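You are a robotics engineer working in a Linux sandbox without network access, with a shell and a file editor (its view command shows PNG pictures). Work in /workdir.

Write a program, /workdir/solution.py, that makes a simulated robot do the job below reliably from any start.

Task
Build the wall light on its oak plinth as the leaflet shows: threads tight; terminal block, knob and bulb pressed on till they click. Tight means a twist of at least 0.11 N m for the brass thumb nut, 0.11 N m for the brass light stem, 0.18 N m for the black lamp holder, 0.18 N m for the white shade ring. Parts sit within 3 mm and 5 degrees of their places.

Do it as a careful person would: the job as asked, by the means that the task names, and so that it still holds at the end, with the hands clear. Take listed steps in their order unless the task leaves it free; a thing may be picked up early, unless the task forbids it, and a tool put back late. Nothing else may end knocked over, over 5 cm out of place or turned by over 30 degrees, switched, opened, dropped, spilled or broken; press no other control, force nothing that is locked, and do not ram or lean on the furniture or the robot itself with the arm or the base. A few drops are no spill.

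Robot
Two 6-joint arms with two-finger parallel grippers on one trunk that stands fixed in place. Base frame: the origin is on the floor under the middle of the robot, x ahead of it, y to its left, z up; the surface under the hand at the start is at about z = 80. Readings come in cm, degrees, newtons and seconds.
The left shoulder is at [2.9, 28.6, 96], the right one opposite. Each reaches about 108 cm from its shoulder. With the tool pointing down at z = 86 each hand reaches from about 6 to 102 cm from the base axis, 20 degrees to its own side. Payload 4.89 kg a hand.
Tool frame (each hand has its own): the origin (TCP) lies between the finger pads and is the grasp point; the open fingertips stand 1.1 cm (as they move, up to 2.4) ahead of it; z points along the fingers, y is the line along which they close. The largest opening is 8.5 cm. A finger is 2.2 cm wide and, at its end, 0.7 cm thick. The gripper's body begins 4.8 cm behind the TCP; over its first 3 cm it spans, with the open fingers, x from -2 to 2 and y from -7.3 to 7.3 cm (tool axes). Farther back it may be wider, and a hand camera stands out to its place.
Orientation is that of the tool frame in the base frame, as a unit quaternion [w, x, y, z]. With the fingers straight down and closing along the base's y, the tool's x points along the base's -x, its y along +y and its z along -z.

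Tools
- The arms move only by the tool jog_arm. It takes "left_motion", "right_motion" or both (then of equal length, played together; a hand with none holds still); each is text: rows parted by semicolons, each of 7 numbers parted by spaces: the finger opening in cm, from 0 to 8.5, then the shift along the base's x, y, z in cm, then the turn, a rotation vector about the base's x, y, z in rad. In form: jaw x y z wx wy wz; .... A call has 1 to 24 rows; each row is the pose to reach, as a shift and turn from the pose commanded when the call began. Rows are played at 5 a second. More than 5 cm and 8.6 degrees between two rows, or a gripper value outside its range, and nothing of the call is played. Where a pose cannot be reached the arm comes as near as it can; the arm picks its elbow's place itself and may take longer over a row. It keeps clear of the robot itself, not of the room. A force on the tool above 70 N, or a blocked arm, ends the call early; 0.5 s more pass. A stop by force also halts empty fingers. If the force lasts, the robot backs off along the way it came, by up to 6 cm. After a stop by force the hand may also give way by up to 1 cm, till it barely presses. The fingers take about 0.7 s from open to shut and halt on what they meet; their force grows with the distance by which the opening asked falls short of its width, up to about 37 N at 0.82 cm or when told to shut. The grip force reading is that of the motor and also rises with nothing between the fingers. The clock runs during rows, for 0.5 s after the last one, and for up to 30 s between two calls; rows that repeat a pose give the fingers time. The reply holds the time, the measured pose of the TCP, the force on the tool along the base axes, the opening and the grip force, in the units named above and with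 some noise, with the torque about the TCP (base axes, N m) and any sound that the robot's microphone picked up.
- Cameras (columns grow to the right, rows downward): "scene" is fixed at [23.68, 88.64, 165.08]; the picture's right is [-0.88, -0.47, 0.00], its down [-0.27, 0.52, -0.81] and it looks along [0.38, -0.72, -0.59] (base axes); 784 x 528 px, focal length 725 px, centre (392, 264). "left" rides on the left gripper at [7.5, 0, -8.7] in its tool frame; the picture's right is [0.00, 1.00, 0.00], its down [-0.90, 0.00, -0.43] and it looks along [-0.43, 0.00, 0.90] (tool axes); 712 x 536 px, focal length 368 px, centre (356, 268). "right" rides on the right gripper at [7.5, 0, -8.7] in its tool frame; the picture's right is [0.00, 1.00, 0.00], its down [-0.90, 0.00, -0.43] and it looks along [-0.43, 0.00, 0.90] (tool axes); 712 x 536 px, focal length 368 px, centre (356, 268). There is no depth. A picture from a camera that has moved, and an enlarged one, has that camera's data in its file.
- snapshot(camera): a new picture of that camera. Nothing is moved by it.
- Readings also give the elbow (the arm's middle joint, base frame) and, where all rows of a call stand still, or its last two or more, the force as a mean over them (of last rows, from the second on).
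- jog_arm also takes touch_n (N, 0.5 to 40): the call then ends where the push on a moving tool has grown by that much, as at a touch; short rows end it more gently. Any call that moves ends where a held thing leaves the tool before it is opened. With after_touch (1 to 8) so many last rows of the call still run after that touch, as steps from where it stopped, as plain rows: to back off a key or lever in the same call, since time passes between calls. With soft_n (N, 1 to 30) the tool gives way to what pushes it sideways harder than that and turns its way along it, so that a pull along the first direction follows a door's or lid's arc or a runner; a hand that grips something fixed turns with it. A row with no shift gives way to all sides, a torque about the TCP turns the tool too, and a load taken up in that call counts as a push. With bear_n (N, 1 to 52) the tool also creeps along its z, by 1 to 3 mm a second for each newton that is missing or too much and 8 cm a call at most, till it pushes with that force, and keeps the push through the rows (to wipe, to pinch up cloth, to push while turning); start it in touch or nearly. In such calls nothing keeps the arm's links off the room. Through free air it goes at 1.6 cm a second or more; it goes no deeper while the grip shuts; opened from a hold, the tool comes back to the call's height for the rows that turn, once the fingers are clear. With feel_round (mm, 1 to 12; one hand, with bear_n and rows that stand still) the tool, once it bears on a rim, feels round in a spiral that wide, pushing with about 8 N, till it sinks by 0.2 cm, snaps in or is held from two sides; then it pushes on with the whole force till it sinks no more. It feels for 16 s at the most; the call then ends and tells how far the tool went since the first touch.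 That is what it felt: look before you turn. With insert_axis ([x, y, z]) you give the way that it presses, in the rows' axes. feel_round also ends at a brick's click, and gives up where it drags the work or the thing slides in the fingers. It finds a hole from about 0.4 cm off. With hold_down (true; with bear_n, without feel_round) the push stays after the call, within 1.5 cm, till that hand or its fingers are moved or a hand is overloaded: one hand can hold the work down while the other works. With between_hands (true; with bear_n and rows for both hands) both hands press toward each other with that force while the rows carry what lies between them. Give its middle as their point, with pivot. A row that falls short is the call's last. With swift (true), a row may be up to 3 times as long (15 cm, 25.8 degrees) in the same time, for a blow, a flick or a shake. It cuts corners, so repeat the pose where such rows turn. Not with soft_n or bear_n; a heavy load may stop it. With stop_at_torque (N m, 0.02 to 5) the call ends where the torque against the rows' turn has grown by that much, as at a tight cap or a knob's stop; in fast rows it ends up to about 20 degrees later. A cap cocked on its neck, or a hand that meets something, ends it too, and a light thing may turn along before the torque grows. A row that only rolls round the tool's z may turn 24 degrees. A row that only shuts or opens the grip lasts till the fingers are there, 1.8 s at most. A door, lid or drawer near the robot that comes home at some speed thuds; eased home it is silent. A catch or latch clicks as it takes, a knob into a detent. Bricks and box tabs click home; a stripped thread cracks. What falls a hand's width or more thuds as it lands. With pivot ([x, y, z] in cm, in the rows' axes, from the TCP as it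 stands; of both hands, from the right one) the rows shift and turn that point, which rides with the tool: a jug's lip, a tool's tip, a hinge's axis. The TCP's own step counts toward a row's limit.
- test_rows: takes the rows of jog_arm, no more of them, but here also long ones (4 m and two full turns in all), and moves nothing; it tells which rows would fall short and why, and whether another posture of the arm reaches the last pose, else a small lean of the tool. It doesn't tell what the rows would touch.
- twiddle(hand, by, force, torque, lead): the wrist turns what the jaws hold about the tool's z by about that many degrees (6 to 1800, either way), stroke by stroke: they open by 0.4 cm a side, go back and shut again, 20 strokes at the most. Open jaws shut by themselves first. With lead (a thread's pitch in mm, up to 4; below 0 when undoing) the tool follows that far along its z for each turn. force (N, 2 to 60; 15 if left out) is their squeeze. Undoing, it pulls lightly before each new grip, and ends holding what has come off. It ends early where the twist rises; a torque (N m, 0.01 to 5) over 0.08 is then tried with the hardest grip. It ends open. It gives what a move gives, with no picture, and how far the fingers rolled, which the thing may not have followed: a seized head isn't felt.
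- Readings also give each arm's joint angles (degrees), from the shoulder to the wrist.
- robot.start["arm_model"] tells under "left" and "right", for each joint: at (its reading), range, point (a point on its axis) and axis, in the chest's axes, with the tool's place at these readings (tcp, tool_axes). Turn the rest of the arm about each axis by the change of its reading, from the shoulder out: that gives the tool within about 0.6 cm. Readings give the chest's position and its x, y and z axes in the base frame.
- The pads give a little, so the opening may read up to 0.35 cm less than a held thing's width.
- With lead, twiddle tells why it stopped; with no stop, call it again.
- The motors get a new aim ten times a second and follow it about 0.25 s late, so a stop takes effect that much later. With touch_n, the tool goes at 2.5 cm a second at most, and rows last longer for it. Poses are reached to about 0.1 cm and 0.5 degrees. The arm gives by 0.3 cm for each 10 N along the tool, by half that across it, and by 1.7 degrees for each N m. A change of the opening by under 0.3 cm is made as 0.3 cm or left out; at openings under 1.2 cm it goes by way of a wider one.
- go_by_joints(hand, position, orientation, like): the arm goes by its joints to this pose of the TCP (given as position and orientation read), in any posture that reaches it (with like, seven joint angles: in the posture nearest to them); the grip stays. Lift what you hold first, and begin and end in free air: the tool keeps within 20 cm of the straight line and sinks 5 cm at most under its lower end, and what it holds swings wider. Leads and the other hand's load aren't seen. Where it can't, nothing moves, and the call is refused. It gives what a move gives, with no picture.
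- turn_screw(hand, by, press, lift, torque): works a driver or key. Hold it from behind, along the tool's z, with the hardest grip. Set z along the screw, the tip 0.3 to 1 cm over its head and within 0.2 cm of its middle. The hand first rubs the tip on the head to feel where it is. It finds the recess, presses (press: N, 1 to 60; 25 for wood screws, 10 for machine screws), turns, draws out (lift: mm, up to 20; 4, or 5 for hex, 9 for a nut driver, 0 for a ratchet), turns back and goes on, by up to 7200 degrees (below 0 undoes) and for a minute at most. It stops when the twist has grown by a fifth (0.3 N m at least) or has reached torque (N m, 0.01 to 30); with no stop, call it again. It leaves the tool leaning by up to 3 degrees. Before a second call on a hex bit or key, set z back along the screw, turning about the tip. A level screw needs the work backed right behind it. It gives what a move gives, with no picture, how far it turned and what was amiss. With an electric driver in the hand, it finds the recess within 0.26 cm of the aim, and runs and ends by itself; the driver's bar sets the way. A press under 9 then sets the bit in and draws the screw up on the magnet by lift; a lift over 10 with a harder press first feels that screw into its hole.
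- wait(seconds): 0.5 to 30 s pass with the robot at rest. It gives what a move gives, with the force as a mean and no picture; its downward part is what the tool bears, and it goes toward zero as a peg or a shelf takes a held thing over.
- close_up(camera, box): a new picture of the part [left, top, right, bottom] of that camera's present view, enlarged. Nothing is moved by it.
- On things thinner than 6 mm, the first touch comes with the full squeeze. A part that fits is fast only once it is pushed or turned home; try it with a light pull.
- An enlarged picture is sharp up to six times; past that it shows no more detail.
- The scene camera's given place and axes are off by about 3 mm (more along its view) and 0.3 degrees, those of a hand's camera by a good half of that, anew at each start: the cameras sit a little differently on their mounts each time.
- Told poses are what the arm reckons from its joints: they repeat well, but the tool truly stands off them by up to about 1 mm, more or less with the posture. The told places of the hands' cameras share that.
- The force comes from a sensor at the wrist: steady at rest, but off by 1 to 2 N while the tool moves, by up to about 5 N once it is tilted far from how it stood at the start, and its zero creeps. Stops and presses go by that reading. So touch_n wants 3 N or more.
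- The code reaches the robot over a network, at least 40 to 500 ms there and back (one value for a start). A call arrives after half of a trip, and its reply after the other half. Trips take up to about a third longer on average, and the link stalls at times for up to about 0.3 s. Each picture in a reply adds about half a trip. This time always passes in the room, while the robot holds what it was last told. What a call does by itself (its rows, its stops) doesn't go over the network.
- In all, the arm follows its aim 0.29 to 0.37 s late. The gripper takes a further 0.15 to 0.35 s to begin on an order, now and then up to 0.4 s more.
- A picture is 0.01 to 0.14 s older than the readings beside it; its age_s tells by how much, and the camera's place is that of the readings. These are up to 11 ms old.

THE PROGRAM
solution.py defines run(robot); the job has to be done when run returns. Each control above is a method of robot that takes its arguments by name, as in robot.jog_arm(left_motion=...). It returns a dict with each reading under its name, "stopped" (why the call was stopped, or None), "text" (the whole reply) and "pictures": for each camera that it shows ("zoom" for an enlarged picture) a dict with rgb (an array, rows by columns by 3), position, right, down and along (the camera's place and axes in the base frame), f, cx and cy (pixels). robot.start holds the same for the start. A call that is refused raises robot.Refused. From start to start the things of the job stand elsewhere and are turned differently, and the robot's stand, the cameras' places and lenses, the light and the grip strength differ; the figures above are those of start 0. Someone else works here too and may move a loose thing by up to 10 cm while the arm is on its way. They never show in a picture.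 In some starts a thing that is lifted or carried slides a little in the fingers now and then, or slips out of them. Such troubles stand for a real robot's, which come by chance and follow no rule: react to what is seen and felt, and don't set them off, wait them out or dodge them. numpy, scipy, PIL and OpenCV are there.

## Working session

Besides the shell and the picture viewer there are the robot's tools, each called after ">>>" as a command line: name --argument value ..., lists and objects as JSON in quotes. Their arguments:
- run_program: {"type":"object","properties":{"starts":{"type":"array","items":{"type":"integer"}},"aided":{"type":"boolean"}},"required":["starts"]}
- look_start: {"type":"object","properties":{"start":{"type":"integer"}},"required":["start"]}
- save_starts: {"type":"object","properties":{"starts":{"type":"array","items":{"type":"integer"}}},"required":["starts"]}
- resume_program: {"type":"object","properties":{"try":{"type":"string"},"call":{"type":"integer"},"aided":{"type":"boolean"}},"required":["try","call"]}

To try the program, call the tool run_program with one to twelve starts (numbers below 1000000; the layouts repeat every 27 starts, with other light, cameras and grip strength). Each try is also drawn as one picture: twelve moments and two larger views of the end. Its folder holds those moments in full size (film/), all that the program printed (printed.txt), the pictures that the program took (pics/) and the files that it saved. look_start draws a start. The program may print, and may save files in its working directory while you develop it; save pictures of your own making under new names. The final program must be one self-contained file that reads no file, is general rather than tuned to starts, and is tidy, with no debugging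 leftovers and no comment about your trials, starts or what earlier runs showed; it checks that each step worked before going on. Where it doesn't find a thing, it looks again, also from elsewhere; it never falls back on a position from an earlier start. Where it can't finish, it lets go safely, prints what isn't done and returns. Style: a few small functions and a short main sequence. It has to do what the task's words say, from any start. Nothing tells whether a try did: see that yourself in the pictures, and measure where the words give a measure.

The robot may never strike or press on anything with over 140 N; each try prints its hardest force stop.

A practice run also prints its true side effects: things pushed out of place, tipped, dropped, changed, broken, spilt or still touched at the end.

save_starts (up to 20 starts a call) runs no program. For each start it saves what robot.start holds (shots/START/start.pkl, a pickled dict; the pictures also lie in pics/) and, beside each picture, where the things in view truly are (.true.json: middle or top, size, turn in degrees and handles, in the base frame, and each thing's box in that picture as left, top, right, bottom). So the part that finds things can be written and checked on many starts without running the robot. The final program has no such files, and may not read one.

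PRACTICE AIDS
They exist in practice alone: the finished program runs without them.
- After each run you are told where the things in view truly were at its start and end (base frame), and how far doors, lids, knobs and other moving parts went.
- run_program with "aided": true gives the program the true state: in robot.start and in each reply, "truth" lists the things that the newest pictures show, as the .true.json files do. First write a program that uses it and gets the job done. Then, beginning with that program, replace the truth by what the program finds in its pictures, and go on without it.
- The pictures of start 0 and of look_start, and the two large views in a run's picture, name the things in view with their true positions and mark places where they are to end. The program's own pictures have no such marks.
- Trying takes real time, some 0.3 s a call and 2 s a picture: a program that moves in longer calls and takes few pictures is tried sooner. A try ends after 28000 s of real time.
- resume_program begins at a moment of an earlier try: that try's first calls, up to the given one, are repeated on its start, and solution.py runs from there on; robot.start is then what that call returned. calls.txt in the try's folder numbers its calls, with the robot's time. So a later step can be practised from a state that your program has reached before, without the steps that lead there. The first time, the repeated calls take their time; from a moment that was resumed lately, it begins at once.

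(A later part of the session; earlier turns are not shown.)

>>> run_program --starts '[218,216,236,233,219,222,234,241]'

```text
start 218: the program ran to its end; ended at 658 s after 425 calls; force stops 0; side effects: none; picture: runs/020_start218/film.png
truly, at the start (base frame, cm): brass cover rose middle [89.6, 21.2, 83.4], turned 84.0 degrees; brass gallery cup middle [78.0, 34.2, 80.6], turned -127.0 degrees; green enamel shade middle [88.8, -21.7, 82.4], turned 100.0 degrees; lever terminal block middle [66.5, 5.2, 81.4], turned 6.0 degrees; brass thumb nut middle [69.9, 9.9, 81.7], turned 97.0 degrees; brass thumb nut middle [66.1, 26.5, 80.8], turned 7.0 degrees; black dimmer knob middle [59.4, -6.6, 80.8], turned 70.0 degrees; brass light stem middle [90.9, 40.3, 80.9], turned -117.0 degrees; black lamp holder middle [70.2, -10.6, 83.1], turned 31.0 degrees; white shade ring middle [67.3, -25.8, 81.5], turned -66.0 degrees; opal globe bulb middle [60.4, -21.2, 81.9], turned -127.0 degrees; oak moulding middle [72.0, -44.0, 84.0], turned -90.0 degrees; green block battery middle [79.0, -38.0, 80.8], turned -90.0 degrees; smoke detector test button middle [84.8, -43.0, 83.4], slid to -0.0 (shut 0.0, open 0.4); grey block battery middle [89.0, -43.0, 83.9], turned -90.0 degrees; smoke detector middle [87.0, -43.0, 81.5], turned -90.0 degrees
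truly, at the end (base frame, cm): brass cover rose middle [58.0, 7.2, 82.5], turned 80.0 degrees; brass gallery cup middle [78.3, 35.1, 80.6], turned -118.0 degrees; green enamel shade middle [89.7, -20.0, 82.4], turned 100.0 degrees; lever terminal block middle [82.2, 4.4, 84.3], turned 89.0 degrees; brass thumb nut middle [71.2, 11.8, 81.7], turned 97.0 degrees; brass thumb nut middle [66.1, 26.5, 80.8], turned 7.0 degrees; black dimmer knob middle [59.4, -6.6, 80.8], turned 70.0 degrees; brass light stem middle [90.9, 40.3, 80.9], turned -117.0 degrees; black lamp holder middle [71.2, -8.7, 83.1], turned 31.0 degrees; white shade ring middle [68.1, -23.9, 81.5], turned -67.0 degrees; opal globe bulb middle [60.4, -21.2, 81.9], turned -127.0 degrees
truly, parts that move: smoke detector test button slides from 0 (shut) to 4 (open) mm: -0 at the start, -0 to -0 on the way, -0 at the end; drill driver chuck turns from 0 (shut) to 360 (open) degrees: -0 at the start, -0 to -0 on the way, -0 at the end; drill driver trigger slides from 0 (shut) to 8 (open) mm: -0 at the start, -0 to -0 on the way, -0 at the end; drill driver direction switch slides from 0 (shut) to 8 (open) mm: 0 at the start, 0 to 0 on the way, 0 at the end; arbor press lever turns from 0 (shut) to 100 (open) degrees: -0 at the start, -0 to -0 on the way, -0 at the end; glue gun switch turns from -8 (shut) to 8 (open) degrees: -8 at the start, -8 to -8 on the way, -8 at the end; arbor press ram slides from 0 (shut) to 40 (open) mm: -0 at the start, -0 to -0 on the way, -0 at the end; fluted dowel slides from 0 (shut) to 25 (open) mm: 0 at the start, 0 to 0 on the way, 0 at the end
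rose: its place is not where it was
rose: its place is not where it was
rose: its place is not where it was
rose: its place is not where it was
rose: its place is not where it was
rose: its place is not where it was
rose: it slipped out of the fingers
rose: its place is not where it was
rose: its place is not where it was
rose: its place is not where it was
rose: its place is not where it was
rose: its place is not where it was
Not done: rose, nut1, nut2, knob, stem, cup, holder, shade, ring, bulb

start 216: the program ran to its end; ended at 1217 s after 630 calls; force stops 0; side effects: none; picture: runs/020_start216/film.png
truly, at the start (base frame, cm): brass cover rose middle [89.1, 5.8, 83.4], turned -90.0 degrees; brass gallery cup middle [76.5, 5.0, 81.5], turned -90.0 degrees; green enamel shade middle [87.9, -33.5, 82.4], turned 2.0 degrees; lever terminal block middle [70.2, 7.7, 81.6], turned 101.0 degrees; brass thumb nut middle [87.8, 16.7, 81.7], turned 113.0 degrees; brass thumb nut middle [64.7, 21.3, 80.8], turned -21.0 degrees; black dimmer knob middle [67.4, -11.6, 81.7], turned -90.0 degrees; brass light stem middle [83.2, 23.5, 80.9], turned 99.0 degrees; black lamp holder middle [54.2, -14.0, 82.2], turned -99.0 degrees; white shade ring middle [73.1, -44.0, 80.6], turned 178.0 degrees; opal globe bulb middle [57.3, -29.2, 81.9], turned 32.0 degrees; oak moulding middle [72.0, -54.0, 84.0], turned -90.0 degrees; green block battery middle [79.0, -48.0, 80.8], turned -90.0 degrees; drill driver chuck middle [88.7, 31.0, 100.7], turned to -0.0 degrees (shut 0.0, open 360.0); oak light plinth middle [81.0, -10.0, 83.9], turned -90.0 degrees; wall light kit board middle [81.0, -10.0, 81.0], turned -90.0 degrees
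truly, at the end (base frame, cm): brass cover rose middle [81.1, -7.7, 85.6], turned -91.0 degrees; green enamel shade middle [81.1, -7.6, 96.8], turned 5.0 degrees; brass thumb nut middle [81.0, -11.2, 86.5], turned -107.0 degrees; black dimmer knob middle [80.9, -16.3, 84.3], turned -60.0 degrees; brass light stem middle [81.1, -7.7, 90.5], turned -149.0 degrees; black lamp holder middle [81.1, -7.7, 95.0], turned -133.0 degrees; white shade ring middle [81.1, -7.7, 96.1], turned -178.0 degrees; opal globe bulb middle [81.1, -7.7, 99.3], turned 105.0 degrees
truly, parts that move: drill driver chuck turns from 0 (shut) to 360 (open) degrees: -0 at the start, -0 to -0 on the way, -0 at the end; drill driver trigger slides from 0 (shut) to 8 (open) mm: -0 at the start, -0 to -0 on the way, -0 at the end; drill driver direction switch slides from 0 (shut) to 8 (open) mm: 0 at the start, 0 to 0 on the way, 0 at the end; drill driver battery release button slides from 0 (shut) to 4 (open) mm: -0 at the start, -0 to -0 on the way, -0 at the end; arbor press lever turns from 0 (shut) to 100 (open) degrees: -0 at the start, -0 to -0 on the way, -0 at the end; arbor press ram slides from 0 (shut) to 40 (open) mm: -0 at the start, -0 to -0 on the way, -0 at the end; smoke detector test button slides from 0 (shut) to 4 (open) mm: -0 at the start, -0 to -0 on the way, -0 at the end; fluted dowel slides from 0 (shut) to 25 (open) mm: 0 at the start, 0 to 0 on the way, 0 at the end
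ring: there is no room to grip it
ring: there is no room to grip it
The wall light is built.

start 236: the program ran to its end; ended at 1199 s after 699 calls; force stops 0; side effects: none; picture: runs/020_start236/film.png
truly, at the start (base frame, cm): brass cover rose middle [86.5, 13.5, 83.4], turned -90.0 degrees; brass gallery cup middle [76.7, 18.9, 81.5], turned 161.0 degrees; green enamel shade middle [85.5, -26.5, 82.4], turned -90.0 degrees; lever terminal block middle [66.0, 1.0, 81.2], turned 178.0 degrees; brass thumb nut middle [84.8, 22.3, 81.7], turned 129.0 degrees; brass thumb nut middle [72.5, 27.6, 80.8], turned 179.0 degrees; black dimmer knob middle [62.8, -15.5, 80.8], turned -129.0 degrees; brass light stem middle [69.0, 16.9, 81.8], turned 84.0 degrees; black lamp holder middle [68.8, -4.8, 83.1], turned 111.0 degrees; white shade ring middle [54.0, -32.0, 80.6], turned -15.0 degrees; opal globe bulb middle [71.5, -25.2, 84.1], turned -90.0 degrees; drill driver chuck middle [88.7, 36.0, 100.7], turned to -0.0 degrees (shut 0.0, open 360.0); oak moulding middle [72.0, -49.0, 84.0], turned -90.0 degrees
truly, at the end (base frame, cm): brass cover rose middle [81.1, -2.6, 85.6], turned -90.0 degrees; brass gallery cup middle [81.0, -2.6, 93.3], turned 144.0 degrees; green enamel shade middle [81.1, -2.5, 96.8], turned -70.0 degrees; lever terminal block middle [81.0, -2.5, 84.0], turned 90.0 degrees; brass thumb nut middle [81.0, 1.1, 86.5], turned 49.0 degrees; brass thumb nut middle [81.0, -6.1, 86.5], turned 165.0 degrees; black dimmer knob middle [81.0, -11.2, 84.3], turned -69.0 degrees; brass light stem middle [81.1, -2.6, 90.5], turned 15.0 degrees; black lamp holder middle [81.1, -2.6, 95.0], turned 78.0 degrees; white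 shade ring middle [81.1, -2.6, 96.1], turned -23.0 degrees; opal globe bulb middle [81.1, -2.6, 99.3], turned -75.0 degrees
truly, parts that move: drill driver chuck turns from 0 (shut) to 360 (open) degrees: -0 at the start, -0 to -0 on the way, -0 at the end; drill driver trigger slides from 0 (shut) to 8 (open) mm: -0 at the start, -0 to -0 on the way, -0 at the end; drill driver direction switch slides from 0 (shut) to 8 (open) mm: 0 at the start, 0 to 0 on the way, 0 at the end; arbor press lever turns from 0 (shut) to 100 (open) degrees: -0 at the start, -0 to -0 on the way, -0 at the end; arbor press ram slides from 0 (shut) to 40 (open) mm: -0 at the start, -0 to -0 on the way, -0 at the end; glue gun switch turns from -8 (shut) to 8 (open) degrees: -8 at the start, -8 to -8 on the way, -8 at the end; smoke detector test button slides from 0 (shut) to 4 (open) mm: -0 at the start, -0 to -0 on the way, -0 at the end; fluted dowel slides from 0 (shut) to 25 (open) mm: 0 at the start, 0 to 0 on the way, 0 at the end
block: it is not where it was seen
block: it is not where it was seen
stem: it is not where it was seen
The wall light is built.

start 233: the program ran to its end; ended at 1049 s after 566 calls; force stops 0; side effects: none; picture: runs/020_start233/film.png
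truly, at the start (base frame, cm): brass cover rose middle [94.1, 27.9, 83.4], turned -87.0 degrees; brass gallery cup middle [71.3, 11.4, 81.3], turned 82.0 degrees; green enamel shade middle [90.5, -16.5, 82.4], turned -90.0 degrees; lever terminal block middle [76.7, 22.4, 81.6], turned -70.0 degrees; brass thumb nut middle [85.8, 33.7, 81.7], turned -55.0 degrees; brass thumb nut middle [68.2, 32.9, 80.8], turned -75.0 degrees; black dimmer knob middle [66.3, -3.7, 80.8], turned 148.0 degrees; brass light stem middle [76.3, 12.7, 81.8], turned 52.0 degrees; black lamp holder middle [74.9, 0.8, 83.1], turned -36.0 degrees; white shade ring middle [71.8, -25.2, 81.2], turned 60.0 degrees; opal globe bulb middle [67.9, -13.8, 81.9], turned -139.0 degrees; drill driver chuck middle [93.7, 46.0, 100.7], turned to -0.0 degrees (shut 0.0, open 360.0); oak light plinth middle [86.0, 5.0, 83.9], turned -90.0 degrees; wall light kit board middle [86.0, 5.0, 81.0], turned -90.0 degrees; oak moulding middle [77.0, -39.0, 84.0], turned -90.0 degrees
truly, at the end (base frame, cm): brass cover rose middle [86.1, 7.5, 85.6], turned -90.0 degrees; brass gallery cup middle [86.0, 7.5, 93.3], turned 77.0 degrees; green enamel shade middle [86.1, 7.4, 96.8], turned -114.0 degrees; lever terminal block middle [86.0, 7.6, 84.0], turned -90.0 degrees; brass thumb nut middle [86.0, 11.2, 86.5], turned -134.0 degrees; brass thumb nut middle [86.0, 4.0, 86.5], turned -151.0 degrees; black dimmer knob middle [86.0, -1.1, 84.3], turned 177.0 degrees; brass light stem middle [86.1, 7.5, 90.5], turned 83.0 degrees; black lamp holder middle [86.1, 7.5, 95.0], turned -57.0 degrees; white shade ring middle [86.1, 7.5, 96.1], turned 89.0 degrees; opal globe bulb middle [86.1, 7.5, 99.3], turned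 -125.0 degrees
truly, parts that move: drill driver chuck turns from 0 (shut) to 360 (open) degrees: -0 at the start, -0 to -0 on the way, -0 at the end; drill driver direction switch slides from 0 (shut) to 8 (open) mm: 0 at the start, 0 to 0 on the way, 0 at the end; drill driver battery release button slides from 0 (shut) to 4 (open) mm: -0 at the start, -0 to -0 on the way, -0 at the end; glue gun switch turns from -8 (shut) to 8 (open) degrees: -8 at the start, -8 to -8 on the way, -8 at the end; glue gun trigger slides from 0 (shut) to 12 (open) mm: -0 at the start, -0 to -0 on the way, -0 at the end; arbor press lever turns from 0 (shut) to 100 (open) degrees: -0 at the start, -0 to -0 on the way, -0 at the end; arbor press ram slides from 0 (shut) to 40 (open) mm: -0 at the start, -0 to -0 on the way, -0 at the end; smoke detector test button slides from 0 (shut) to 4 (open) mm: -0 at the start, -0 to -0 on the way, -0 at the end
The wall light is built.

start 219: the program ran to its end; ended at 1053 s after 611 calls; force stops 0; side effects: none; picture: runs/020_start219/film.png
truly, at the start (base frame, cm): brass cover rose middle [91.5, 23.5, 83.4], turned -90.0 degrees; brass gallery cup middle [80.0, 39.4, 80.6], turned 153.0 degrees; green enamel shade middle [92.3, -17.7, 82.4], turned 102.0 degrees; lever terminal block middle [91.7, 34.6, 81.6], turned -172.0 degrees; brass thumb nut middle [75.1, 18.4, 81.7], turned 146.0 degrees; brass thumb nut middle [65.3, 30.6, 80.8], turned 96.0 degrees; black dimmer knob middle [68.4, -9.1, 80.8], turned -175.0 degrees; brass light stem middle [79.8, 29.8, 81.8], turned 1.0 degrees; black lamp holder middle [75.3, 8.0, 83.1], turned 178.0 degrees; white shade ring middle [63.9, -20.4, 80.6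], turned 83.0 degrees; opal globe bulb middle [76.5, -15.2, 84.1], turned -90.0 degrees; drill driver chuck middle [93.7, 46.0, 100.7], turned to -0.0 degrees (shut 0.0, open 360.0); oak light plinth middle [86.0, 5.0, 83.9], turned -90.0 degrees; wall light kit board middle [86.0, 5.0, 81.0], turned -90.0 degrees
truly, at the end (base frame, cm): brass cover rose middle [86.2, 7.2, 85.6], turned -90.0 degrees; brass gallery cup middle [86.2, 7.1, 93.3], turned 116.0 degrees; green enamel shade middle [86.2, 7.2, 96.8], turned 84.0 degrees; lever terminal block middle [86.1, 7.3, 84.0], turned 90.0 degrees; brass thumb nut middle [86.1, 10.9, 86.5], turned 62.0 degrees; brass thumb nut middle [86.1, 3.7, 86.5], turned 10.0 degrees; black dimmer knob middle [86.1, -1.4, 84.3], turned -116.0 degrees; brass light stem middle [86.2, 7.2, 90.5], turned 77.0 degrees; black lamp holder middle [86.2, 7.2, 95.0], turned 151.0 degrees; white shade ring middle [86.2, 7.2, 96.1], turned 84.0 degrees; opal globe bulb middle [86.2, 7.2, 99.3], turned -72.0 degrees
truly, parts that move: drill driver chuck turns from 0 (shut) to 360 (open) degrees: -0 at the start, -0 to -0 on the way, -0 at the end; drill driver trigger slides from 0 (shut) to 8 (open) mm: -0 at the start, -0 to -0 on the way, -0 at the end; drill driver direction switch slides from 0 (shut) to 8 (open) mm: 0 at the start, 0 to 0 on the way, 0 at the end; drill driver battery release button slides from 0 (shut) to 4 (open) mm: -0 at the start, -0 to -0 on the way, -0 at the end; glue gun switch turns from -8 (shut) to 8 (open) degrees: -8 at the start, -8 to -8 on the way, -8 at the end; glue gun trigger slides from 0 (shut) to 12 (open) mm: -0 at the start, -0 to -0 on the way, -0 at the end; arbor press lever turns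 from 0 (shut) to 100 (open) degrees: -0 at the start, -0 to -0 on the way, -0 at the end; arbor press ram slides from 0 (shut) to 40 (open) mm: -0 at the start, -0 to -0 on the way, -0 at the end
The wall light is built.

start 222: the program ran to its end; ended at 1228 s after 638 calls; force stops 0; side effects: none; picture: runs/020_start222/film.png
truly, at the start (base frame, cm): brass cover rose middle [88.8, 22.1, 83.4], turned 75.0 degrees; brass gallery cup middle [93.1, 33.4, 81.5], turned -38.0 degrees; green enamel shade middle [90.5, -16.5, 82.4], turned -90.0 degrees; lever terminal block middle [71.3, 19.6, 81.3], turned 3.0 degrees; brass thumb nut middle [72.3, 13.0, 81.7], turned -126.0 degrees; brass thumb nut middle [74.0, 32.7, 81.7], turned 2.0 degrees; black dimmer knob middle [70.8, -3.5, 81.3], turned -137.0 degrees; brass light stem middle [74.7, 38.7, 81.2], turned -21.0 degrees; black lamp holder middle [74.8, 5.8, 83.1], turned -96.0 degrees; white shade ring middle [71.1, -27.1, 81.1], turned 71.0 degrees; opal globe bulb middle [65.5, -11.3, 81.9], turned 107.0 degrees; oak moulding middle [77.0, -39.0, 84.0], turned -90.0 degrees; green block battery middle [84.0, -33.0, 80.8], turned -90.0 degrees; smoke detector test button middle [89.8, -38.0, 83.4], slid to -0.0 (shut 0.0, open 0.4); oak light plinth middle [86.0, 5.0, 83.9], turned -90.0 degrees; wall light kit board middle [86.0, 5.0, 81.0], turned -90.0 degrees
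truly, at the end (base frame, cm): brass cover rose middle [86.2, 7.3, 85.6], turned 90.0 degrees; brass gallery cup middle [86.2, 7.3, 93.3], turned -54.0 degrees; green enamel shade middle [86.1, 7.3, 96.8], turned -111.0 degrees; lever terminal block middle [86.1, 7.4, 84.0], turned -91.0 degrees; brass thumb nut middle [86.1, 3.8, 86.5], turned 174.0 degrees; brass thumb nut middle [86.1, 11.0, 86.5], turned -37.0 degrees; black dimmer knob middle [86.1, -1.3, 84.3], turned -79.0 degrees; brass light stem middle [86.2, 7.3, 90.5], turned 64.0 degrees; black lamp holder middle [86.2, 7.3, 95.0], turned -120.0 degrees; white shade ring middle [86.2, 7.3, 96.1], turned 104.0 degrees; opal globe bulb middle [86.2, 7.3, 99.3], turned 179.0 degrees
truly, parts that move: smoke detector test button slides from 0 (shut) to 4 (open) mm: -0 at the start, -0 to -0 on the way, -0 at the end; drill driver chuck turns from 0 (shut) to 360 (open) degrees: -0 at the start, -0 to -0 on the way, -0 at the end; drill driver trigger slides from 0 (shut) to 8 (open) mm: -0 at the start, -0 to -0 on the way, -0 at the end; drill driver direction switch slides from 0 (shut) to 8 (open) mm: 0 at the start, 0 to 0 on the way, 0 at the end; glue gun trigger slides from 0 (shut) to 12 (open) mm: -0 at the start, -0 to -0 on the way, -0 at the end; arbor press lever turns from 0 (shut) to 100 (open) degrees: -0 at the start, -0 to -0 on the way, -0 at the end; arbor press ram slides from 0 (shut) to 40 (open) mm: -0 at the start, -0 to -0 on the way, -0 at the end; glue gun switch turns from -8 (shut) to 8 (open) degrees: -8 at the start, -8 to -8 on the way, -8 at the end
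The wall light is built.

start 234: the program ran to its end; ended at 1316 s after 699 calls; force stops 0; side effects: none; picture: runs/020_start234/film.png
truly, at the start (base frame, cm): brass cover rose middle [83.5, 17.9, 83.4], turned 177.0 degrees; brass gallery cup middle [83.8, 30.6, 81.5], turned -125.0 degrees; green enamel shade middle [89.1, -23.3, 82.4], turned -69.0 degrees; lever terminal block middle [74.5, 11.8, 81.6], turned -121.0 degrees; brass thumb nut middle [78.5, 34.0, 80.8], turned -95.0 degrees; brass thumb nut middle [61.7, 24.9, 80.8], turned 47.0 degrees; black dimmer knob middle [76.2, -12.9, 81.7], turned 143.0 degrees; brass light stem middle [92.2, 30.3, 81.8], turned -125.0 degrees; black lamp holder middle [73.3, 3.3, 83.1], turned 12.0 degrees; white shade ring middle [76.5, -26.5, 81.5], turned -90.0 degrees; opal globe bulb middle [62.4, -20.7, 81.9], turned -73.0 degrees; drill driver chuck middle [93.7, 41.0, 100.7], turned to -0.0 degrees (shut 0.0, open 360.0); oak moulding middle [77.0, -44.0, 84.0], turned -90.0 degrees; green block battery middle [84.0, -38.0, 80.8], turned -90.0 degrees; glue gun switch middle [85.0, -62.0, 94.9], turned to -8.0 degrees (shut -8.0, open 8.0); smoke detector test button middle [89.8, -43.0, 83.4], slid to -0.0 (shut 0.0, open 0.4)
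truly, at the end (base frame, cm): brass cover rose middle [86.2, 2.3, 85.6], turned 90.0 degrees; brass gallery cup middle [86.1, 2.3, 93.3], turned -157.0 degrees; green enamel shade middle [86.1, 2.4, 96.8], turned -9.0 degrees; lever terminal block middle [86.1, 2.4, 84.0], turned -90.0 degrees; brass thumb nut middle [86.1, 6.0, 86.5], turned -178.0 degrees; brass thumb nut middle [86.1, -1.2, 86.5], turned -40.0 degrees; black dimmer knob middle [86.1, -6.3, 84.3], turned -157.0 degrees; brass light stem middle [86.2, 2.3, 90.5], turned 75.0 degrees; black lamp holder middle [86.2, 2.3, 95.0], turned -15.0 degrees; white shade ring middle [86.2, 2.3, 96.1], turned -105.0 degrees; opal globe bulb middle [86.2, 2.3, 99.3], turned -105.0 degrees
truly, parts that move: drill driver chuck turns from 0 (shut) to 360 (open) degrees: -0 at the start, -0 to -0 on the way, -0 at the end; glue gun switch turns from -8 (shut) to 8 (open) degrees: -8 at the start, -8 to -8 on the way, -8 at the end; smoke detector test button slides from 0 (shut) to 4 (open) mm: -0 at the start, -0 to -0 on the way, -0 at the end; drill driver direction switch slides from 0 (shut) to 8 (open) mm: 0 at the start, 0 to 0 on the way, 0 at the end; drill driver battery release button slides from 0 (shut) to 4 (open) mm: -0 at the start, -0 to -0 on the way, -0 at the end; arbor press ram slides from 0 (shut) to 40 (open) mm: -0 at the start, -0 to -0 on the way, -0 at the end; glue gun trigger slides from 0 (shut) to 12 (open) mm: -0 at the start, -0 to -0 on the way, -0 at the end; arbor press lever turns from 0 (shut) to 100 (open) degrees: -0 at the start, -0 to -0 on the way, -0 at the end
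rose: it slipped out of the fingers
The wall light is built.

start 241: the program ran to its end; ended at 1194 s after 615 calls; force stops 0; side effects: none; picture: runs/020_start241/film.png
truly, at the start (base frame, cm): brass cover rose middle [91.5, 23.5, 83.4], turned -90.0 degrees; brass gallery cup middle [81.5, 20.0, 81.5], turned -90.0 degrees; green enamel shade middle [90.5, -16.5, 82.4], turned -90.0 degrees; lever terminal block middle [87.8, 35.5, 81.6], turned -17.0 degrees; brass thumb nut middle [70.9, 18.6, 80.8], turned 51.0 degrees; brass thumb nut middle [73.8, 38.7, 80.8], turned 104.0 degrees; black dimmer knob middle [66.2, -0.5, 80.8], turned 71.0 degrees; brass light stem middle [72.9, 25.0, 81.8], turned -90.0 degrees; black lamp holder middle [69.3, -10.0, 82.2], turned 104.0 degrees; white shade ring middle [74.1, -21.5, 81.5], turned 165.0 degrees; opal globe bulb middle [76.5, -15.2, 84.1], turned -90.0 degrees; oak moulding middle [77.0, -39.0, 84.0], turned -90.0 degrees
truly, at the end (base frame, cm): brass cover rose middle [86.2, 7.3, 85.6], turned -90.0 degrees; brass gallery cup middle [86.2, 7.3, 93.3], turned -109.0 degrees; green enamel shade middle [86.2, 7.2, 96.8], turned -113.0 degrees; lever terminal block middle [86.1, 7.4, 84.0], turned -90.0 degrees; brass thumb nut middle [86.1, 3.8, 86.5], turned -35.0 degrees; brass thumb nut middle [86.1, 11.0, 86.5], turned 20.0 degrees; black dimmer knob middle [86.1, -1.3, 84.3], turned 101.0 degrees; brass light stem middle [86.2, 7.3, 90.5], turned 110.0 degrees; black lamp holder middle [86.2, 7.3, 95.0], turned 91.0 degrees; white shade ring middle [86.2, 7.3, 96.1], turned 176.0 degrees; opal globe bulb middle [86.2, 7.3, 99.3], turned -75.0 degrees
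truly, parts that move: drill driver chuck turns from 0 (shut) to 360 (open) degrees: -0 at the start, -0 to -0 on the way, -0 at the end; drill driver trigger slides from 0 (shut) to 8 (open) mm: -0 at the start, -0 to -0 on the way, -0 at the end; drill driver direction switch slides from 0 (shut) to 8 (open) mm: 0 at the start, 0 to 0 on the way, 0 at the end; glue gun switch turns from -8 (shut) to 8 (open) degrees: -8 at the start, -8 to -8 on the way, -8 at the end; glue gun trigger slides from 0 (shut) to 12 (open) mm: -0 at the start, -0 to -0 on the way, -0 at the end; arbor press lever turns from 0 (shut) to 100 (open) degrees: -0 at the start, -0 to -0 on the way, -0 at the end; arbor press ram slides from 0 (shut) to 40 (open) mm: -0 at the start, -0 to -0 on the way, -0 at the end; smoke detector test button slides from 0 (shut) to 4 (open) mm: -0 at the start, -0 to -0 on the way, -0 at the end
The wall light is built.
```

```bash
cd /workdir; python3 dev/lg.py 020 | sed -E 's/(TEST#[0-9]+ )+/TEST.. /g' | cut -c1-330
```

```text
216 (layout 0) 
   block #2 t0: id0.58 L0 a0.55[0.02,0.05,0.04] h0.26[0.02,0.01] PT0.12 v0.67/0.1 
   rose #80 t135: id0.54 L-10* id0.59 R0 a0.63[-0.04,-0.08,-0.02] h0.02[-0.07,-0.01] v0.54/0.02 
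   nut1 #123 t210: id0.80 L0 a0.45[0.02,-0.01,0.01] h0.50[0.03,-0.04] TT0.03 v0.79/0. 
   nut2 #195 t368: id0.82 R0 a0.60[0.03,-0.07,0.01] h0.50[0.09,0.06] TT0.07 v0.83/0.04 
   knob #267 t530: id0.66 R0 a0.75[-0.14,0.06,0.01] h0.07[0.07,-0.,] PT-0.05 v0.74/-0.01 
   stem #291 t573: id0.69 L80* id0.59 R0 a0.60[0.17,-0.09,-0.01] h0.51[0.02,-0.,] TT0.13 v0.70/0.1 
   cup #364 t729: id0.77 R0 a0.54[-0.07,-0.08,0.13] h0.01[-0.,,0.02] v0.75/0.03 
   holder #387 t768: id0.69 R0 a0.51[0.02,0.07,0.01] h0.42[-0.04,-0.03] TT0.08 v0.71/0. 
   shade #444 t886: id0.80 R0 a0.59[0.02,-0.04,0.03] h-0.32[-0.11,-0.06] v0.62/0.02 
   ring #470 t933: id0.67 #476 best_grasp there is no room to grip it! id0.68 #488 best_grasp there is no room to grip it! SURVEY id0.63 R0 a0.63[-0.,0.05,0.,] h0.68[-0.01,-0.03] TT0.23 v0.62/0.07 
   bulb #600 t1156: id0.78 R-10 a0.65[0.05,0.06,0.01] h0.14[-0.02,0.02] PT-0.01 v0.78/0.03 
   end #630 t1216 r2197
218 (layout 2) 
   block #2 t0: id0.68 L0 a0.59[0.03,0.03,0.09] h0.30[-0.02,0.01] PT0.18 v0.64/0.2 
   rose #80 t132: id0.54 L0 a0.05[0.08,-0.13,-0.,] #97 aim_at_place its place is not where it was! id0.53 L0 a0.06[0.06,-0.1,-0.01] #127 aim_at_place its place is not where it was! id0.52 L0 a0.06[0.17,-0.07,-0.,] #157 aim_at_place its place is not where it was! id0.52 L0 a0.07[0.38,-0.34,0.01] #187 aim_at_place its place is not
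   end #425 t658 r998
219 (layout 3) 
   block #2 t0: id0.70 L0 a0.71[-0.04,-0.,0.,] h0.27[-0.06,-0.04] PT0.14 v0.70/0.17 
   rose #80 t107: id0.59 L0 a0.68[0.04,-0.14,-0.04] h-0.02[0.01,-0.04] v0.59/-0. 
   nut1 #103 t138: id0.84 L0 a0.49[0.03,-0.03,0.01] h0.47[0.05,0.06] TT0.11 v0.84/0.03 
   nut2 #178 t274: id0.83 L0 a0.55[0.08,-0.06,-0.01] h0.50[0.08,0.07] TT0.05 v0.84/0.02 
   knob #255 t411: id0.67 R0 a0.79[-0.04,0.06,0.05] h0.08[0.02,0.,] PT-0.04 v0.72/-0.04 
   stem #282 t448: id0.73 L-90* id0.71 L80* id0.63 L0 a0.58[0.13,-0.06,-0.02] h0.43[-0.02,0.07] TT0.10 v0.69/0.15 
   cup #372 t604: id0.76 L0 a0.58[-0.04,-0.05,0.07] h-0.00[-0.08,-0.01] v0.71/-0.01 
   holder #395 t636: id0.62 L-10 a0.57[0.01,0.01,0.01] h0.41[0.03,-0.03] TT0.14 v0.66/-0.01 
   shade #483 t815: id0.77 R0 a0.55[0.09,0.02,-0.02] h-0.07[-0.02,0.04] v0.59/0.02 
   ring #508 t850: id0.61 L-10 a0.65[-0.08,-0.04,-0.01] h0.68[0.04,0.02] TT0.19 v0.63/0.07 
   bulb #581 t1004: id0.86 L-10 a0.58[0.03,-0.07,-0.06] h0.10[0.03,-0.02] PT-0.01 v0.78/0.02 
   end #611 t1053 r2122
222 (layout 6) 
   block #2 t0: id0.64 L0 a0.54[-0.02,-0.02,0.02] h0.22[-0.01,-0.01] PT0.09 v0.67/0.08 
   rose #80 t122: id0.51 L0 a0.64[-0.,-0.01,-0.07] h-0.05[-0.05,-0.03] v0.58/-0.03 
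   nut1 #103 t157: id0.80 L0 a0.46[-0.02,-0.01,0.03] h0.46[0.05,-0.,] TT0.13 v0.81/0. 
   nut2 #183 t316: id0.77 L0 a0.49[0.13,-0.1,-0.05] h0.38[0.05,0.01] TF0.05 TT0.05 v0.79/-0.01 
   knob #286 t512: id0.81 R0 a0.74[-0.03,0.03,0.04] h0.10[0.,,-0.02] PT-0.06 v0.72/-0.04 
   stem #312 t555: id0.62 L80* id0.56 L0 a0.54[0.09,-0.07,-0.04] h0.43[-0.05,0.03] TT0.12 v0.61/0.04 
   cup #384 t697: id0.72 L0 a0.55[-0.03,-0.01,0.06] h-0.04[-0.01,-0.02] v0.71/-0.04 
   holder #407 t732: id0.56 L-10 a0.53[-0.01,-0.04,-0.03] h0.33[-0.,,-0.03] TT0.12 v0.57/-0.08 
   shade #493 t937: id0.73 R0 a0.53[-0.02,0.05,0.03] h-0.15[0.01,0.,] v0.55/0.05 
   ring #518 t978: id0.56 R-10* id0.54 L-10 a0.58[0.02,-0.04,-0.05] h0.65[0.,,0.04] TT0.24 v0.54/0.06 
   bulb #610 t1176: id0.65 R-25 a0.61[0.07,0.07,-0.01] h0.11[0.02,-0.02] PT-0.03 v0.51/0.04 
   end #638 t1228 r2414
233 (layout 17) 
   block #2 t0: id0.59 L0 a0.54[-0.06,0.13,0.02] h0.20[-0.14,-0.03] PT0.09 v0.64/0.09 
   rose #81 t125: id0.52 L0 a0.63[-0.02,-0.11,-0.01] h-0.09[0.03,-0.05] v0.54/-0.08 
   nut1 #104 t160: id0.81 L0 a0.46[0.01,0.07,-0.02] h0.41[-0.01,-0.04] TT0.12 v0.83/-0.06 
   nut2 #174 t297: id0.81 L0 a0.48[0.07,-0.08,-0.06] h0.44[0.04,0.01] TT0.12 v0.77/-0.07 
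   knob #241 t434: id0.63 R0 a0.73[-0.04,-0.02,0.01] h0.19[-0.,,-0.07] PT-0.06 v0.73/-0.02 
   stem #267 t475: id0.63 L80* id0.54 L0 a0.48[0.1,-0.1,-0.05] h0.41[0.,,0.03] TT0.10 v0.58/-0. 
   cup #340 t617: id0.72 L0 a0.58[-0.03,0.04,0.11] h-0.07[0.03,0.03] v0.72/-0.1 
   holder #363 t652: id0.54 L0 a0.46[0.02,0.04,0.,] h0.31[-0.01,-0.05] TT0.16 v0.62/-0.13 
   shade #413 t748: id0.76 R0 a0.54[-0.04,0.04,-0.02] h0.57[0.06,-0.03] v0.60/0.02 
   ring #441 t792: id0.59 L-10 a0.51[0.03,0.02,-0.07] h0.62[0.,,0.03] TT0.22 v0.51/-0.02 
   bulb #518 t968: id0.72 R-45* id0.78 L-10 a0.44[-0.03,0.03,-0.09] h0.03[-0.01,-0.02] PT-0.12 v0.73/0. 
   end #566 t1048 r1913
234 (layout 18) 
   block #2 t0: id0.68 L0 a0.71[0.02,-0.11,0.02] h0.21[0.01,-0.01] PT0.08 v0.71/0.15 
   rose #80 t104: id0.61 L0 [#93 left the tool left the tool] #93 aim_at_place it slipped out of the fingers! id0.62 L0 a0.69[0.05,-0.02,-0.05] h0.02[-0.01,-0.02] v0.62/0.04 
   nut1 #124 t161: id0.83 L0 a0.55[0.04,-0.01,-0.01] h0.51[0.02,0.02] TT0.09 v0.86/0.04 
   nut2 #210 t314: id0.83 L-10 a0.51[0.14,-0.05,0.04] h0.47[-0.01,0.08] TT0.07 v0.82/0.01 
   knob #314 t563: id0.68 R0 a0.75[-0.02,0.05,0.04] h0.12[-0.04,0.1,] PT-0.03 v0.73/0.01 
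   stem #341 t607: id0.69 L80* id0.61 L-10 a0.56[0.03,-0.17,0.01] h0.48[0.02,0.05] TT0.14 v0.66/0.08 
   cup #447 t836: id0.77 L-10 a0.64[-0.08,-0.,0.05] h-0.01[-0.03,-0.01] v0.75/0.03 
   holder #470 t864: id0.64 L-10 a0.57[0.,0.,-0.02] h0.40[0.01,-0.05] TT0.06 v0.68/-0.01 
   shade #552 t1048: id0.75 R0 a0.58[0.03,0.06,0.02] h-0.29[-0.03,-0.07] v0.58/0.07 
   ring #577 t1083: id0.62 R-10 a0.61[-0.03,0.,0.04] h0.70[-0.,,0.04] TT0.18 v0.61/0.1 
   bulb #673 t1275: id0.71 R-25 a0.59[0.06,0.04,-0.01] h0.19[-0.02,0.01] PT0.07 v0.70/0.08 
   end #699 t1316 r2790
236 (layout 20) 
   block #2 t0: id0.17 #60 examine it is not where it was seen! id0.27 #72 examine it is not where it was seen! SURVEY id0.56 L0 a0.57[-0.04,0.01,0.01] h0.31[0.01,0.13] PT0.15 v0.69/0.12 
   rose #157 t244: id0.53 L0 a0.65[-0.06,-0.03,-0.02] h-0.04[-0.04,-0.01] v0.53/-0.03 
   nut1 #180 t278: id0.81 L0 a0.44[-0.01,-0.05,0.,] h0.45[0.06,-0.02] TT0.04 v0.78/-0. 
   nut2 #255 t420: id0.76 L70* id0.78 L0 a0.46[0.13,-0.08,-0.01] h0.43[0.04,0.03] TT0.06 v0.73/0.05 
   knob #354 t605: id0.60 R0 a0.73[-0.02,0.15,0.01] h0.16[0.01,-0.06] PT-0.12 v0.66/-0.07 
   stem #380 t644: id0.66 R80* TEST.. id0.53 L80* id0.13 #441 examine it is not where it was seen! id0.65 R80* id0.63 L0 a0.51[0.15,-0.17,-0.02] h0.41[-0.,,-0.03] TT0.14 v0.62/0.09 
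   cup #525 t897: id0.72 L0 a0.55[-0.04,-0.,0.01] h-0.02[0.03,0.02] v0.69/-0.02 
   holder #548 t930: id0.54 R0 a0.46[-0.02,0.11,-0.06] h0.34[-0.,,-0.03] TT0.10 v0.62/-0.06 
   shade #602 t1033: id0.61 R0 a0.39[-0.13,0.03,-0.07] h-0.17[0.08,-0.01] v0.50/-0.09 
   ring #625 t1065: id0.54 R0 a0.57[0.06,0.02,-0.04] h0.68[-0.04,-0.01] TT0.14 v0.57/0.07 
   bulb #671 t1154: id0.79 R0 a0.47[-0.01,0.02,-0.05] h0.13[0.03,0.04] PT0.02 v0.86/0.04 
   end #698 t1199 r2323
241 (layout 25) 
   block #2 t0: id0.68 L0 a0.67[0.12,-0.12,0.03] h0.23[-0.04,-0.05] PT0.09 v0.70/0.18 
   rose #80 t123: id0.57 L0 a0.69[0.02,-0.05,0.01] h0.00[0.01,-0.05] v0.58/0.05 
   nut1 #103 t159: id0.81 L0 a0.50[0.03,-0.01,-0.03] h0.52[0.06,0.02] TT0.03 v0.79/0.04 
   nut2 #185 t317: id0.80 L0 a0.53[0.13,-0.12,0.01] h0.49[0.1,0.05] TT0.11 v0.83/0.06 
   knob #265 t477: id0.66 R0 a0.74[0.01,0.16,-0.03] h0.02[0.04,-0.02] PT-0.12 v0.74/-0.11 
   stem #291 t520: id0.69 L-90* id0.69 L80* id0.58 L0 a0.56[0.06,-0.07,0.02] h0.46[-0.06,0.05] TT0.13 v0.68/0.14 
   cup #378 t692: id0.73 L0 a0.57[-0.05,-0.04,0.05] h0.05[-0.,0.] v0.73/0.04 
   holder #401 t726: id0.66 L-10 a0.58[-0.02,-0.01,0.03] h0.45[0.04,-0.,] TT0.04 v0.62/0.01 
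   shade #482 t915: id0.74 R0 a0.53[0.,-0.08,-0.1,] h-0.43[0.1,-0.09] v0.58/-0.08 
   ring #510 t960: id0.63 L-10 a0.56[0.03,0.02,0.02] h0.67[-0.03,0.,] TT0.20 v0.60/0.11 
   bulb #585 t1137: id0.81 L-10 a0.56[0.,-0.01,-0.01] h0.14[0.04,0.02] PT0.02 v0.77/0.08 
   end #615 t1194 r2209
```

```bash
cd /workdir; python3 dev/lg.py 020 218 50 104 | cut -c1-230
```

```text
  #50 t63 r n8 [8.50 -3.86 -25.40 0.00 0.00 0.00 0.00]  -> p[73.69, -41.8, 117.0] tilt25.0 j6 124 gap8.52 g0 F[-0.1, -1.3, -1.4] M[0.19, -0.06, 0.05]  
  #53 t66 r n4 [8.50 3.85 -4.50 -0.05 0.00 -0.00 -0.00]  -> p[77.53, -46.32, 116.93] tilt25.0 j6 121 gap8.52 g0 F[-0.1, -1.1, -1.6] M[0.14, -0.06, 0.05]  
#54 t66 r98 > note_scene
#54 t66 r137 lamp p[81.01  2.42 83.1 ] tilt 0.0 dir 0 yaw 89.9 clutter 28891
#54 t66 r137    rose p[89.77 21.16 80.67] tilt 0.0 dir 0 yaw -0.1 mid [89.8 21.2 83.2]
#54 t66 r137    shade p[ 88.67 -21.86  80.92] tilt 0.0 dir 0 yaw 0.0 mid [ 88.7 -21.9  82.4]
#54 t66 r137    cup p[78.11 34.09 80.08] tilt 9.3 dir 80 yaw -0.2 mid [78.1 34.2 80.7]
#54 t66 r137    stem p[93.97 38.93 80.68] tilt 90.5 dir 153 yaw -24.2 mid [91.  40.4 80.6]
#54 t66 r137    holder p[ 70.13 -10.72  80.82] tilt 0.4 dir -22 yaw -0.0 mid [ 70.2 -10.7  83.1]
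#54 t66 r137    bulb p[ 58.97 -18.66  80.59] tilt 66.0 dir -62 yaw -62.6 mid [ 60.7 -22.   82.3]
#54 t66 r137    ring p[ 67.23 -25.91  81.04] tilt 0.2 dir -13 yaw -0.0 mid [ 67.2 -25.9  81.6]
#54 t66 r137    knob p[59.4  -6.69 79.94] tilt 0.8 dir -23 yaw 0.0 mid [59.4 -6.7 80.8]
#54 t66 r137    block p[66.88  4.95 80.74] tilt 30.6 dir 172 yaw -171.2 mid [66.5  5.  81.4]
#54 t66 r137    nut1 p[69.85  9.91 80.55] tilt 5.5 dir -9 yaw 0.2 mid [69.9  9.9 81.4]
#54 t66 r137    nut2 p[66.39 26.59 79.62] tilt 9.2 dir -164 yaw -0.0 mid [66.3 26.6 80.5]
#54 t66 r137 > examine left block
  #56 t91 r n20 [8.50 -39.54 -3.70 -2.95 -0.53 -0.19 2.39]  -> p[38.01, -49.99, 113.96] tilt0.4 j6 -38 gap8.52 g0 F[0.6, 0.8, 0.4] M[-0.07, 0.08, 0.0]  
  #58 t96 l n16 [8.50 28.76 -48.26 -27.25 0.00 0.00 -0.52]  -> p[66.72, 1.74, 86.72] tilt0.1 j6 -7 gap8.52 g0 F[-0.1, 0.7, 0.1] M[-0.11, -0.01, 0.0]  
  #61 t98 l n4 [8.50 2.70 4.68 0.00 0.00 0.00 0.00]  -> p[69.44, 6.44, 86.72] tilt0.0 j6 -11 gap8.52 g0 F[0.0, 0.3, -0.3] M[-0.05, -0.01, 0.02]  
#62 t98 r171 identify 3 block score 0.68 len 67.2 p[66.8   5.17 80.82] tilt 31.1 dir 180 yaw -174.5 mid [66.42  5.17 81.45]
#62 t98 r171 seen p[66.8   5.17 80.82] tilt 31.1 dir 180 yaw -174.5
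#62 t98 r171 > pick block
#62 t98 r171 > best_grasp block
#62 t98 r171 grasp left incline 0 width 1.8 shallow False open 3.4000000000000004 direct True
  #64 t103 l n8 [3.40 -5.44 -1.22 -1.32 -0.17 -0.53 0.59]  -> p[64.01, 5.19, 85.4] tilt31.0 j6 27 gap3.36 g0 F[-1.9, 0.0, 0.2] M[0.02, -0.21, 0.01]  
  #65 t106 l n6 [3.40 1.23 -0.01 -2.04 0.00 0.00 0.00] {touch_n: 6} -> p[65.27, 5.18, 83.41] tilt30.9 j6 27 gap3.36 g0 F[-1.9, 0.2, 0.3] M[-0.03, -0.19, 0.02]  
  #66 t107 l n1 [0.00 0.00 0.00 0.00 0.00 0.00 0.00]  -> p[65.26, 5.18, 83.41] tilt30.9 j6 27 gap1.80 g34 F[-1.7, -0.2, 0.2] M[0.02, -0.19, 0.05]  
  #67 t109 l n5 [0.00 -1.23 0.01 3.04 0.00 0.00 0.00]  -> p[64.05, 5.25, 86.4] tilt30.9 j6 27 gap1.80 g34 F[-1.7, -0.1, -0.1] M[0.02, -0.18, 0.02]  
#67 t109 r183 > aim_at_place left
  #69 t115 l n14 [0.00 16.99 1.73 6.46 -0.40 0.44 1.45]  -> p[81.03, 6.98, 92.86] tilt0.2 j6 106 gap1.80 g34 F[-0.1, 0.4, -0.4] M[-0.08, 0.0, 0.01]  
  #72 t118 l n4 [0.00 -0.01 -4.50 -2.00 0.00 0.00 0.00]  -> p[81.0, 2.45, 90.92] tilt0.2 j6 108 gap1.80 g34 F[-0.1, 0.9, -0.1] M[-0.15, 0.01, 0.02]  
#73 t118 r201 fit 4 check_hold block score 0.53 len 27.9 p[81.    2.51 87.95] tilt 0.1 dir 98 yaw -90.0 moved [0.   0.07 0.04] 0.1 deg
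#73 t118 r201 fit 5 check_hold block score 0.52 len 27.9 p[81.01  2.51 87.97] tilt 0.2 dir 88 yaw -90.1 moved [0.01 0.06 0.05] 0.1 deg
#73 t118 r201 fit 6 aim_at_place bracket score 0.59 len 87.2 p[81.03  2.45 83.19] tilt 0.0 dir 0 yaw 90.2 moved [0.03 0.03 0.09] 0.3 deg
#73 t118 r201 > lower left
  #74 t121 l n3 [0.00 0.03 -0.07 -0.07 0.00 0.00 0.00]  -> p[80.99, 2.4, 90.83] tilt0.1 j6 109 gap1.80 g34 F[0.0, 0.7, 0.0] M[-0.12, 0.03, 0.02]  
  #75 t124 l n14 [0.00 0.00 0.00 -4.83 0.00 0.00 0.00] {touch_n: 3} -> p[81.01, 2.37, 86.54] tilt0.1 j6 109 gap1.80 g34 F[-0.3, 0.6, 0.9] M[-0.09, -0.05, 0.03] stopped in row 14 (left hand): the force on the tool changed by as muc
  #76 t126 l n5 [0.00 0.00 0.00 0.00 0.00 0.00 0.00] {bear_n: 4, } -> p[81.02, 2.36, 86.52] tilt0.0 j6 109 gap1.80 g34 F[-0.7, 0.9, 3.8] M[-0.13, -0.03, 0.03]  
#76 t126 r214 < lower None height 0.30 off [-0.02  0.01]
#76 t126 r214 > press left
  #77 t128 l n5 [0.00 0.00 0.00 0.00 0.00 0.00 0.00] {bear_n: 20, } -> p[81.01, 2.4, 86.4] tilt0.1 j6 109 gap1.80 g34 F[-4.4, 3.3, 18.5] M[-0.11, 0.16, 0.03]  
#77 t128 r218 < press True height 0.18 off [0.01 0.01]
#77 t128 r218 > let_go left
  #78 t130 l n1 [2.80 0.00 0.00 0.00 0.00 0.00 0.00]  -> p[81.0, 2.41, 86.28] tilt0.4 j6 109 gap2.80 g0 F[-0.1, 0.5, 0.0] M[-0.08, -0.01, 0.03]  
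  #79 t132 l n4 [2.80 -0.01 0.01 2.42 0.00 0.00 0.00]  -> p[80.97, 2.41, 87.77] tilt0.2 j6 109 gap2.80 g0 F[0.0, 0.4, -0.4] M[-0.06, 0.01, 0.0]  
#79 t132 r224 > verify left block
#80 t132 r225 fit 7 verify block score 0.64 len 32.4 p[81.02  2.48 83.45] tilt 0.4 dir -142 yaw 90.2 moved [-0.02  0.03  0.2 ] 0.4 deg
#80 t132 r225 > complete rose
#80 t132 r225 > examine left rose
  #82 t136 l n10 [8.50 10.30 16.50 4.94 -0.00 0.00 -1.05]  -> p[91.3, 18.85, 92.67] tilt0.3 j6 36 gap8.52 g0 F[-0.1, 0.1, 0.1] M[-0.02, -0.02, 0.03]  
  #85 t139 l n4 [8.50 -2.70 4.68 0.00 0.00 0.00 0.00]  -> p[88.6, 23.55, 92.67] tilt0.3 j6 33 gap8.52 g0 F[0.1, 0.3, 0.0] M[-0.04, 0.01, 0.03]  
#86 t139 r236 identify 8 rose score 0.54 len 194.4 p[90.93 22.91 80.87] tilt 0.2 dir 80 yaw -72.9 mid [90.94 22.92 83.37]
#86 t139 r236 fit 9 settle rose score 0.52 len 194.5 p[90.94 22.92 80.89] tilt 0.0 dir 0 yaw 83.1 moved [-0.   -0.   -0.01] 0.0 deg
#86 t139 r236 seen p[90.94 22.92 80.89] tilt 0.0 dir 0 yaw 83.1
#86 t139 r236 > pick rose
#86 t139 r236 > best_grasp rose
#86 t139 r236 grasp left incline 0 width 2.4 shallow False open 4.0 direct True
  #88 t144 l n3 [4.00 2.36 -0.67 -2.92 0.00 0.00 -0.12]  -> p[90.93, 22.91, 89.78] tilt0.1 j6 27 gap3.96 g0 F[-0.2, 0.6, -0.2] M[-0.1, -0.02, 0.02]  
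  #89 t146 l n9 [4.00 0.00 0.00 -3.70 0.00 0.00 0.00] {touch_n: 6} -> p[90.92, 22.93, 86.02] tilt0.1 j6 27 gap3.96 g0 F[-0.1, 0.4, 0.3] M[-0.06, 0.0, 0.02]  
  #90 t148 l n1 [0.00 0.00 0.00 0.00 0.00 0.00 0.00]  -> p[90.92, 22.93, 86.03] tilt0.1 j6 27 gap2.36 g34 F[0.4, 0.2, 0.2] M[-0.02, 0.01, 0.02]  
  #91 t150 l n6 [0.00 0.00 0.00 4.70 0.00 0.00 0.00]  -> p[90.96, 22.89, 90.8] tilt0.1 j6 27 gap2.36 g34 F[0.0, 0.4, -2.3] M[-0.07, 0.02, 0.0]  
#91 t150 r250 > aim_at_place left
  #93 t154 l n6 [0.00 -2.99 -16.45 4.29 -0.02 -0.03 0.12]  -> p[87.98, 6.42, 95.07] tilt2.0 j6 45 gap2.36 g34 F[-0.2, 0.6, -1.7] M[-0.1, 0.0, 0.02]  
  #96 t157 l n4 [0.00 -6.92 -4.02 -2.00 0.01 0.03 -0.00]  -> p[81.04, 2.44, 93.02] tilt0.1 j6 49 gap2.36 g34 F[0.1, 0.3, -1.8] M[-0.04, 0.02, 0.03]  
#97 t157 r266 fit 10 check_hold rose score 0.47 len 65.5 p[81.08  2.45 87.88] tilt 0.3 dir -180 yaw 90.4 moved [0.03 0.01 0.06] 0.2 deg
#97 t157 r266 fit 11 check_hold rose score 0.46 len 65.5 p[81.09  2.45 87.89] tilt 0.3 dir 175 yaw 90.5 moved [0.03 0.01 0.07] 0.3 deg
#97 t157 r266 fit 12 aim_at_place bracket score 0.05 len 60.3 p[81.11  2.32 83.1 ] tilt 0.0 dir 0 yaw 90.2 moved [ 0.08 -0.13 -0.  ] 0.0 deg
#97 t157 r266 ! aim_at_place its place is not where it was
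#97 t157 r266 > free_hands
#97 t157 r266 > set_down left
  #99 t163 l n13 [0.00 -23.02 4.77 -5.94 0.00 0.00 -0.18]  -> p[58.05, 7.2, 87.09] tilt0.2 j6 41 gap2.36 g33 F[0.0, 0.5, -1.7] M[-0.08, 0.01, 0.04]  
#100 t163 r276 fit 13 check_hold rose score 0.41 len 65.5 p[58.09  7.18 81.92] tilt 0.4 dir 60 yaw 80.0 moved [ 0.    0.   -0.03] 0.4 deg
#100 t163 r276 fit 14 check_hold rose score 0.41 len 65.5 p[58.09  7.19 81.92] tilt 0.4 dir 64 yaw 79.6 moved [ 0.    0.   -0.03] 0.6 deg
  #101 t165 l n5 [0.00 -0.04 -0.01 -1.17 0.00 -0.01 0.00] {touch_n: 4} -> p[58.04, 7.21, 85.98] tilt0.5 j6 41 gap2.36 g34 F[-0.1, 0.6, -1.5] M[-0.08, 0.0, 0.04]  
  #102 t168 l n11 [0.00 0.00 0.00 -1.60 0.00 0.00 0.00] {touch_n: 3} -> p[58.06, 7.21, 85.16] tilt0.4 j6 41 gap2.36 g34 F[0.1, -0.3, -0.5] M[0.01, 0.05, 0.04] stopped in row 9 (left hand): the force on the tool changed by as much 
#102 t168 r284 > let_go left
  #103 t170 l n1 [3.40 0.00 0.00 0.00 0.00 0.00 0.00]  -> p[58.06, 7.21, 85.16] tilt0.4 j6 41 gap3.40 g0 F[-0.1, 0.2, -0.4] M[-0.02, 0.0, 0.03]  
  #104 t172 l n5 [3.40 -0.02 0.00 3.73 0.00 0.00 0.00]  -> p[57.94, 7.23, 88.84] tilt0.4 j6 41 gap3.40 g0 F[-0.3, 0.3, 0.0] M[-0.04, -0.03, 0.01]  
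#104 t172 r288 > find_again rose
```

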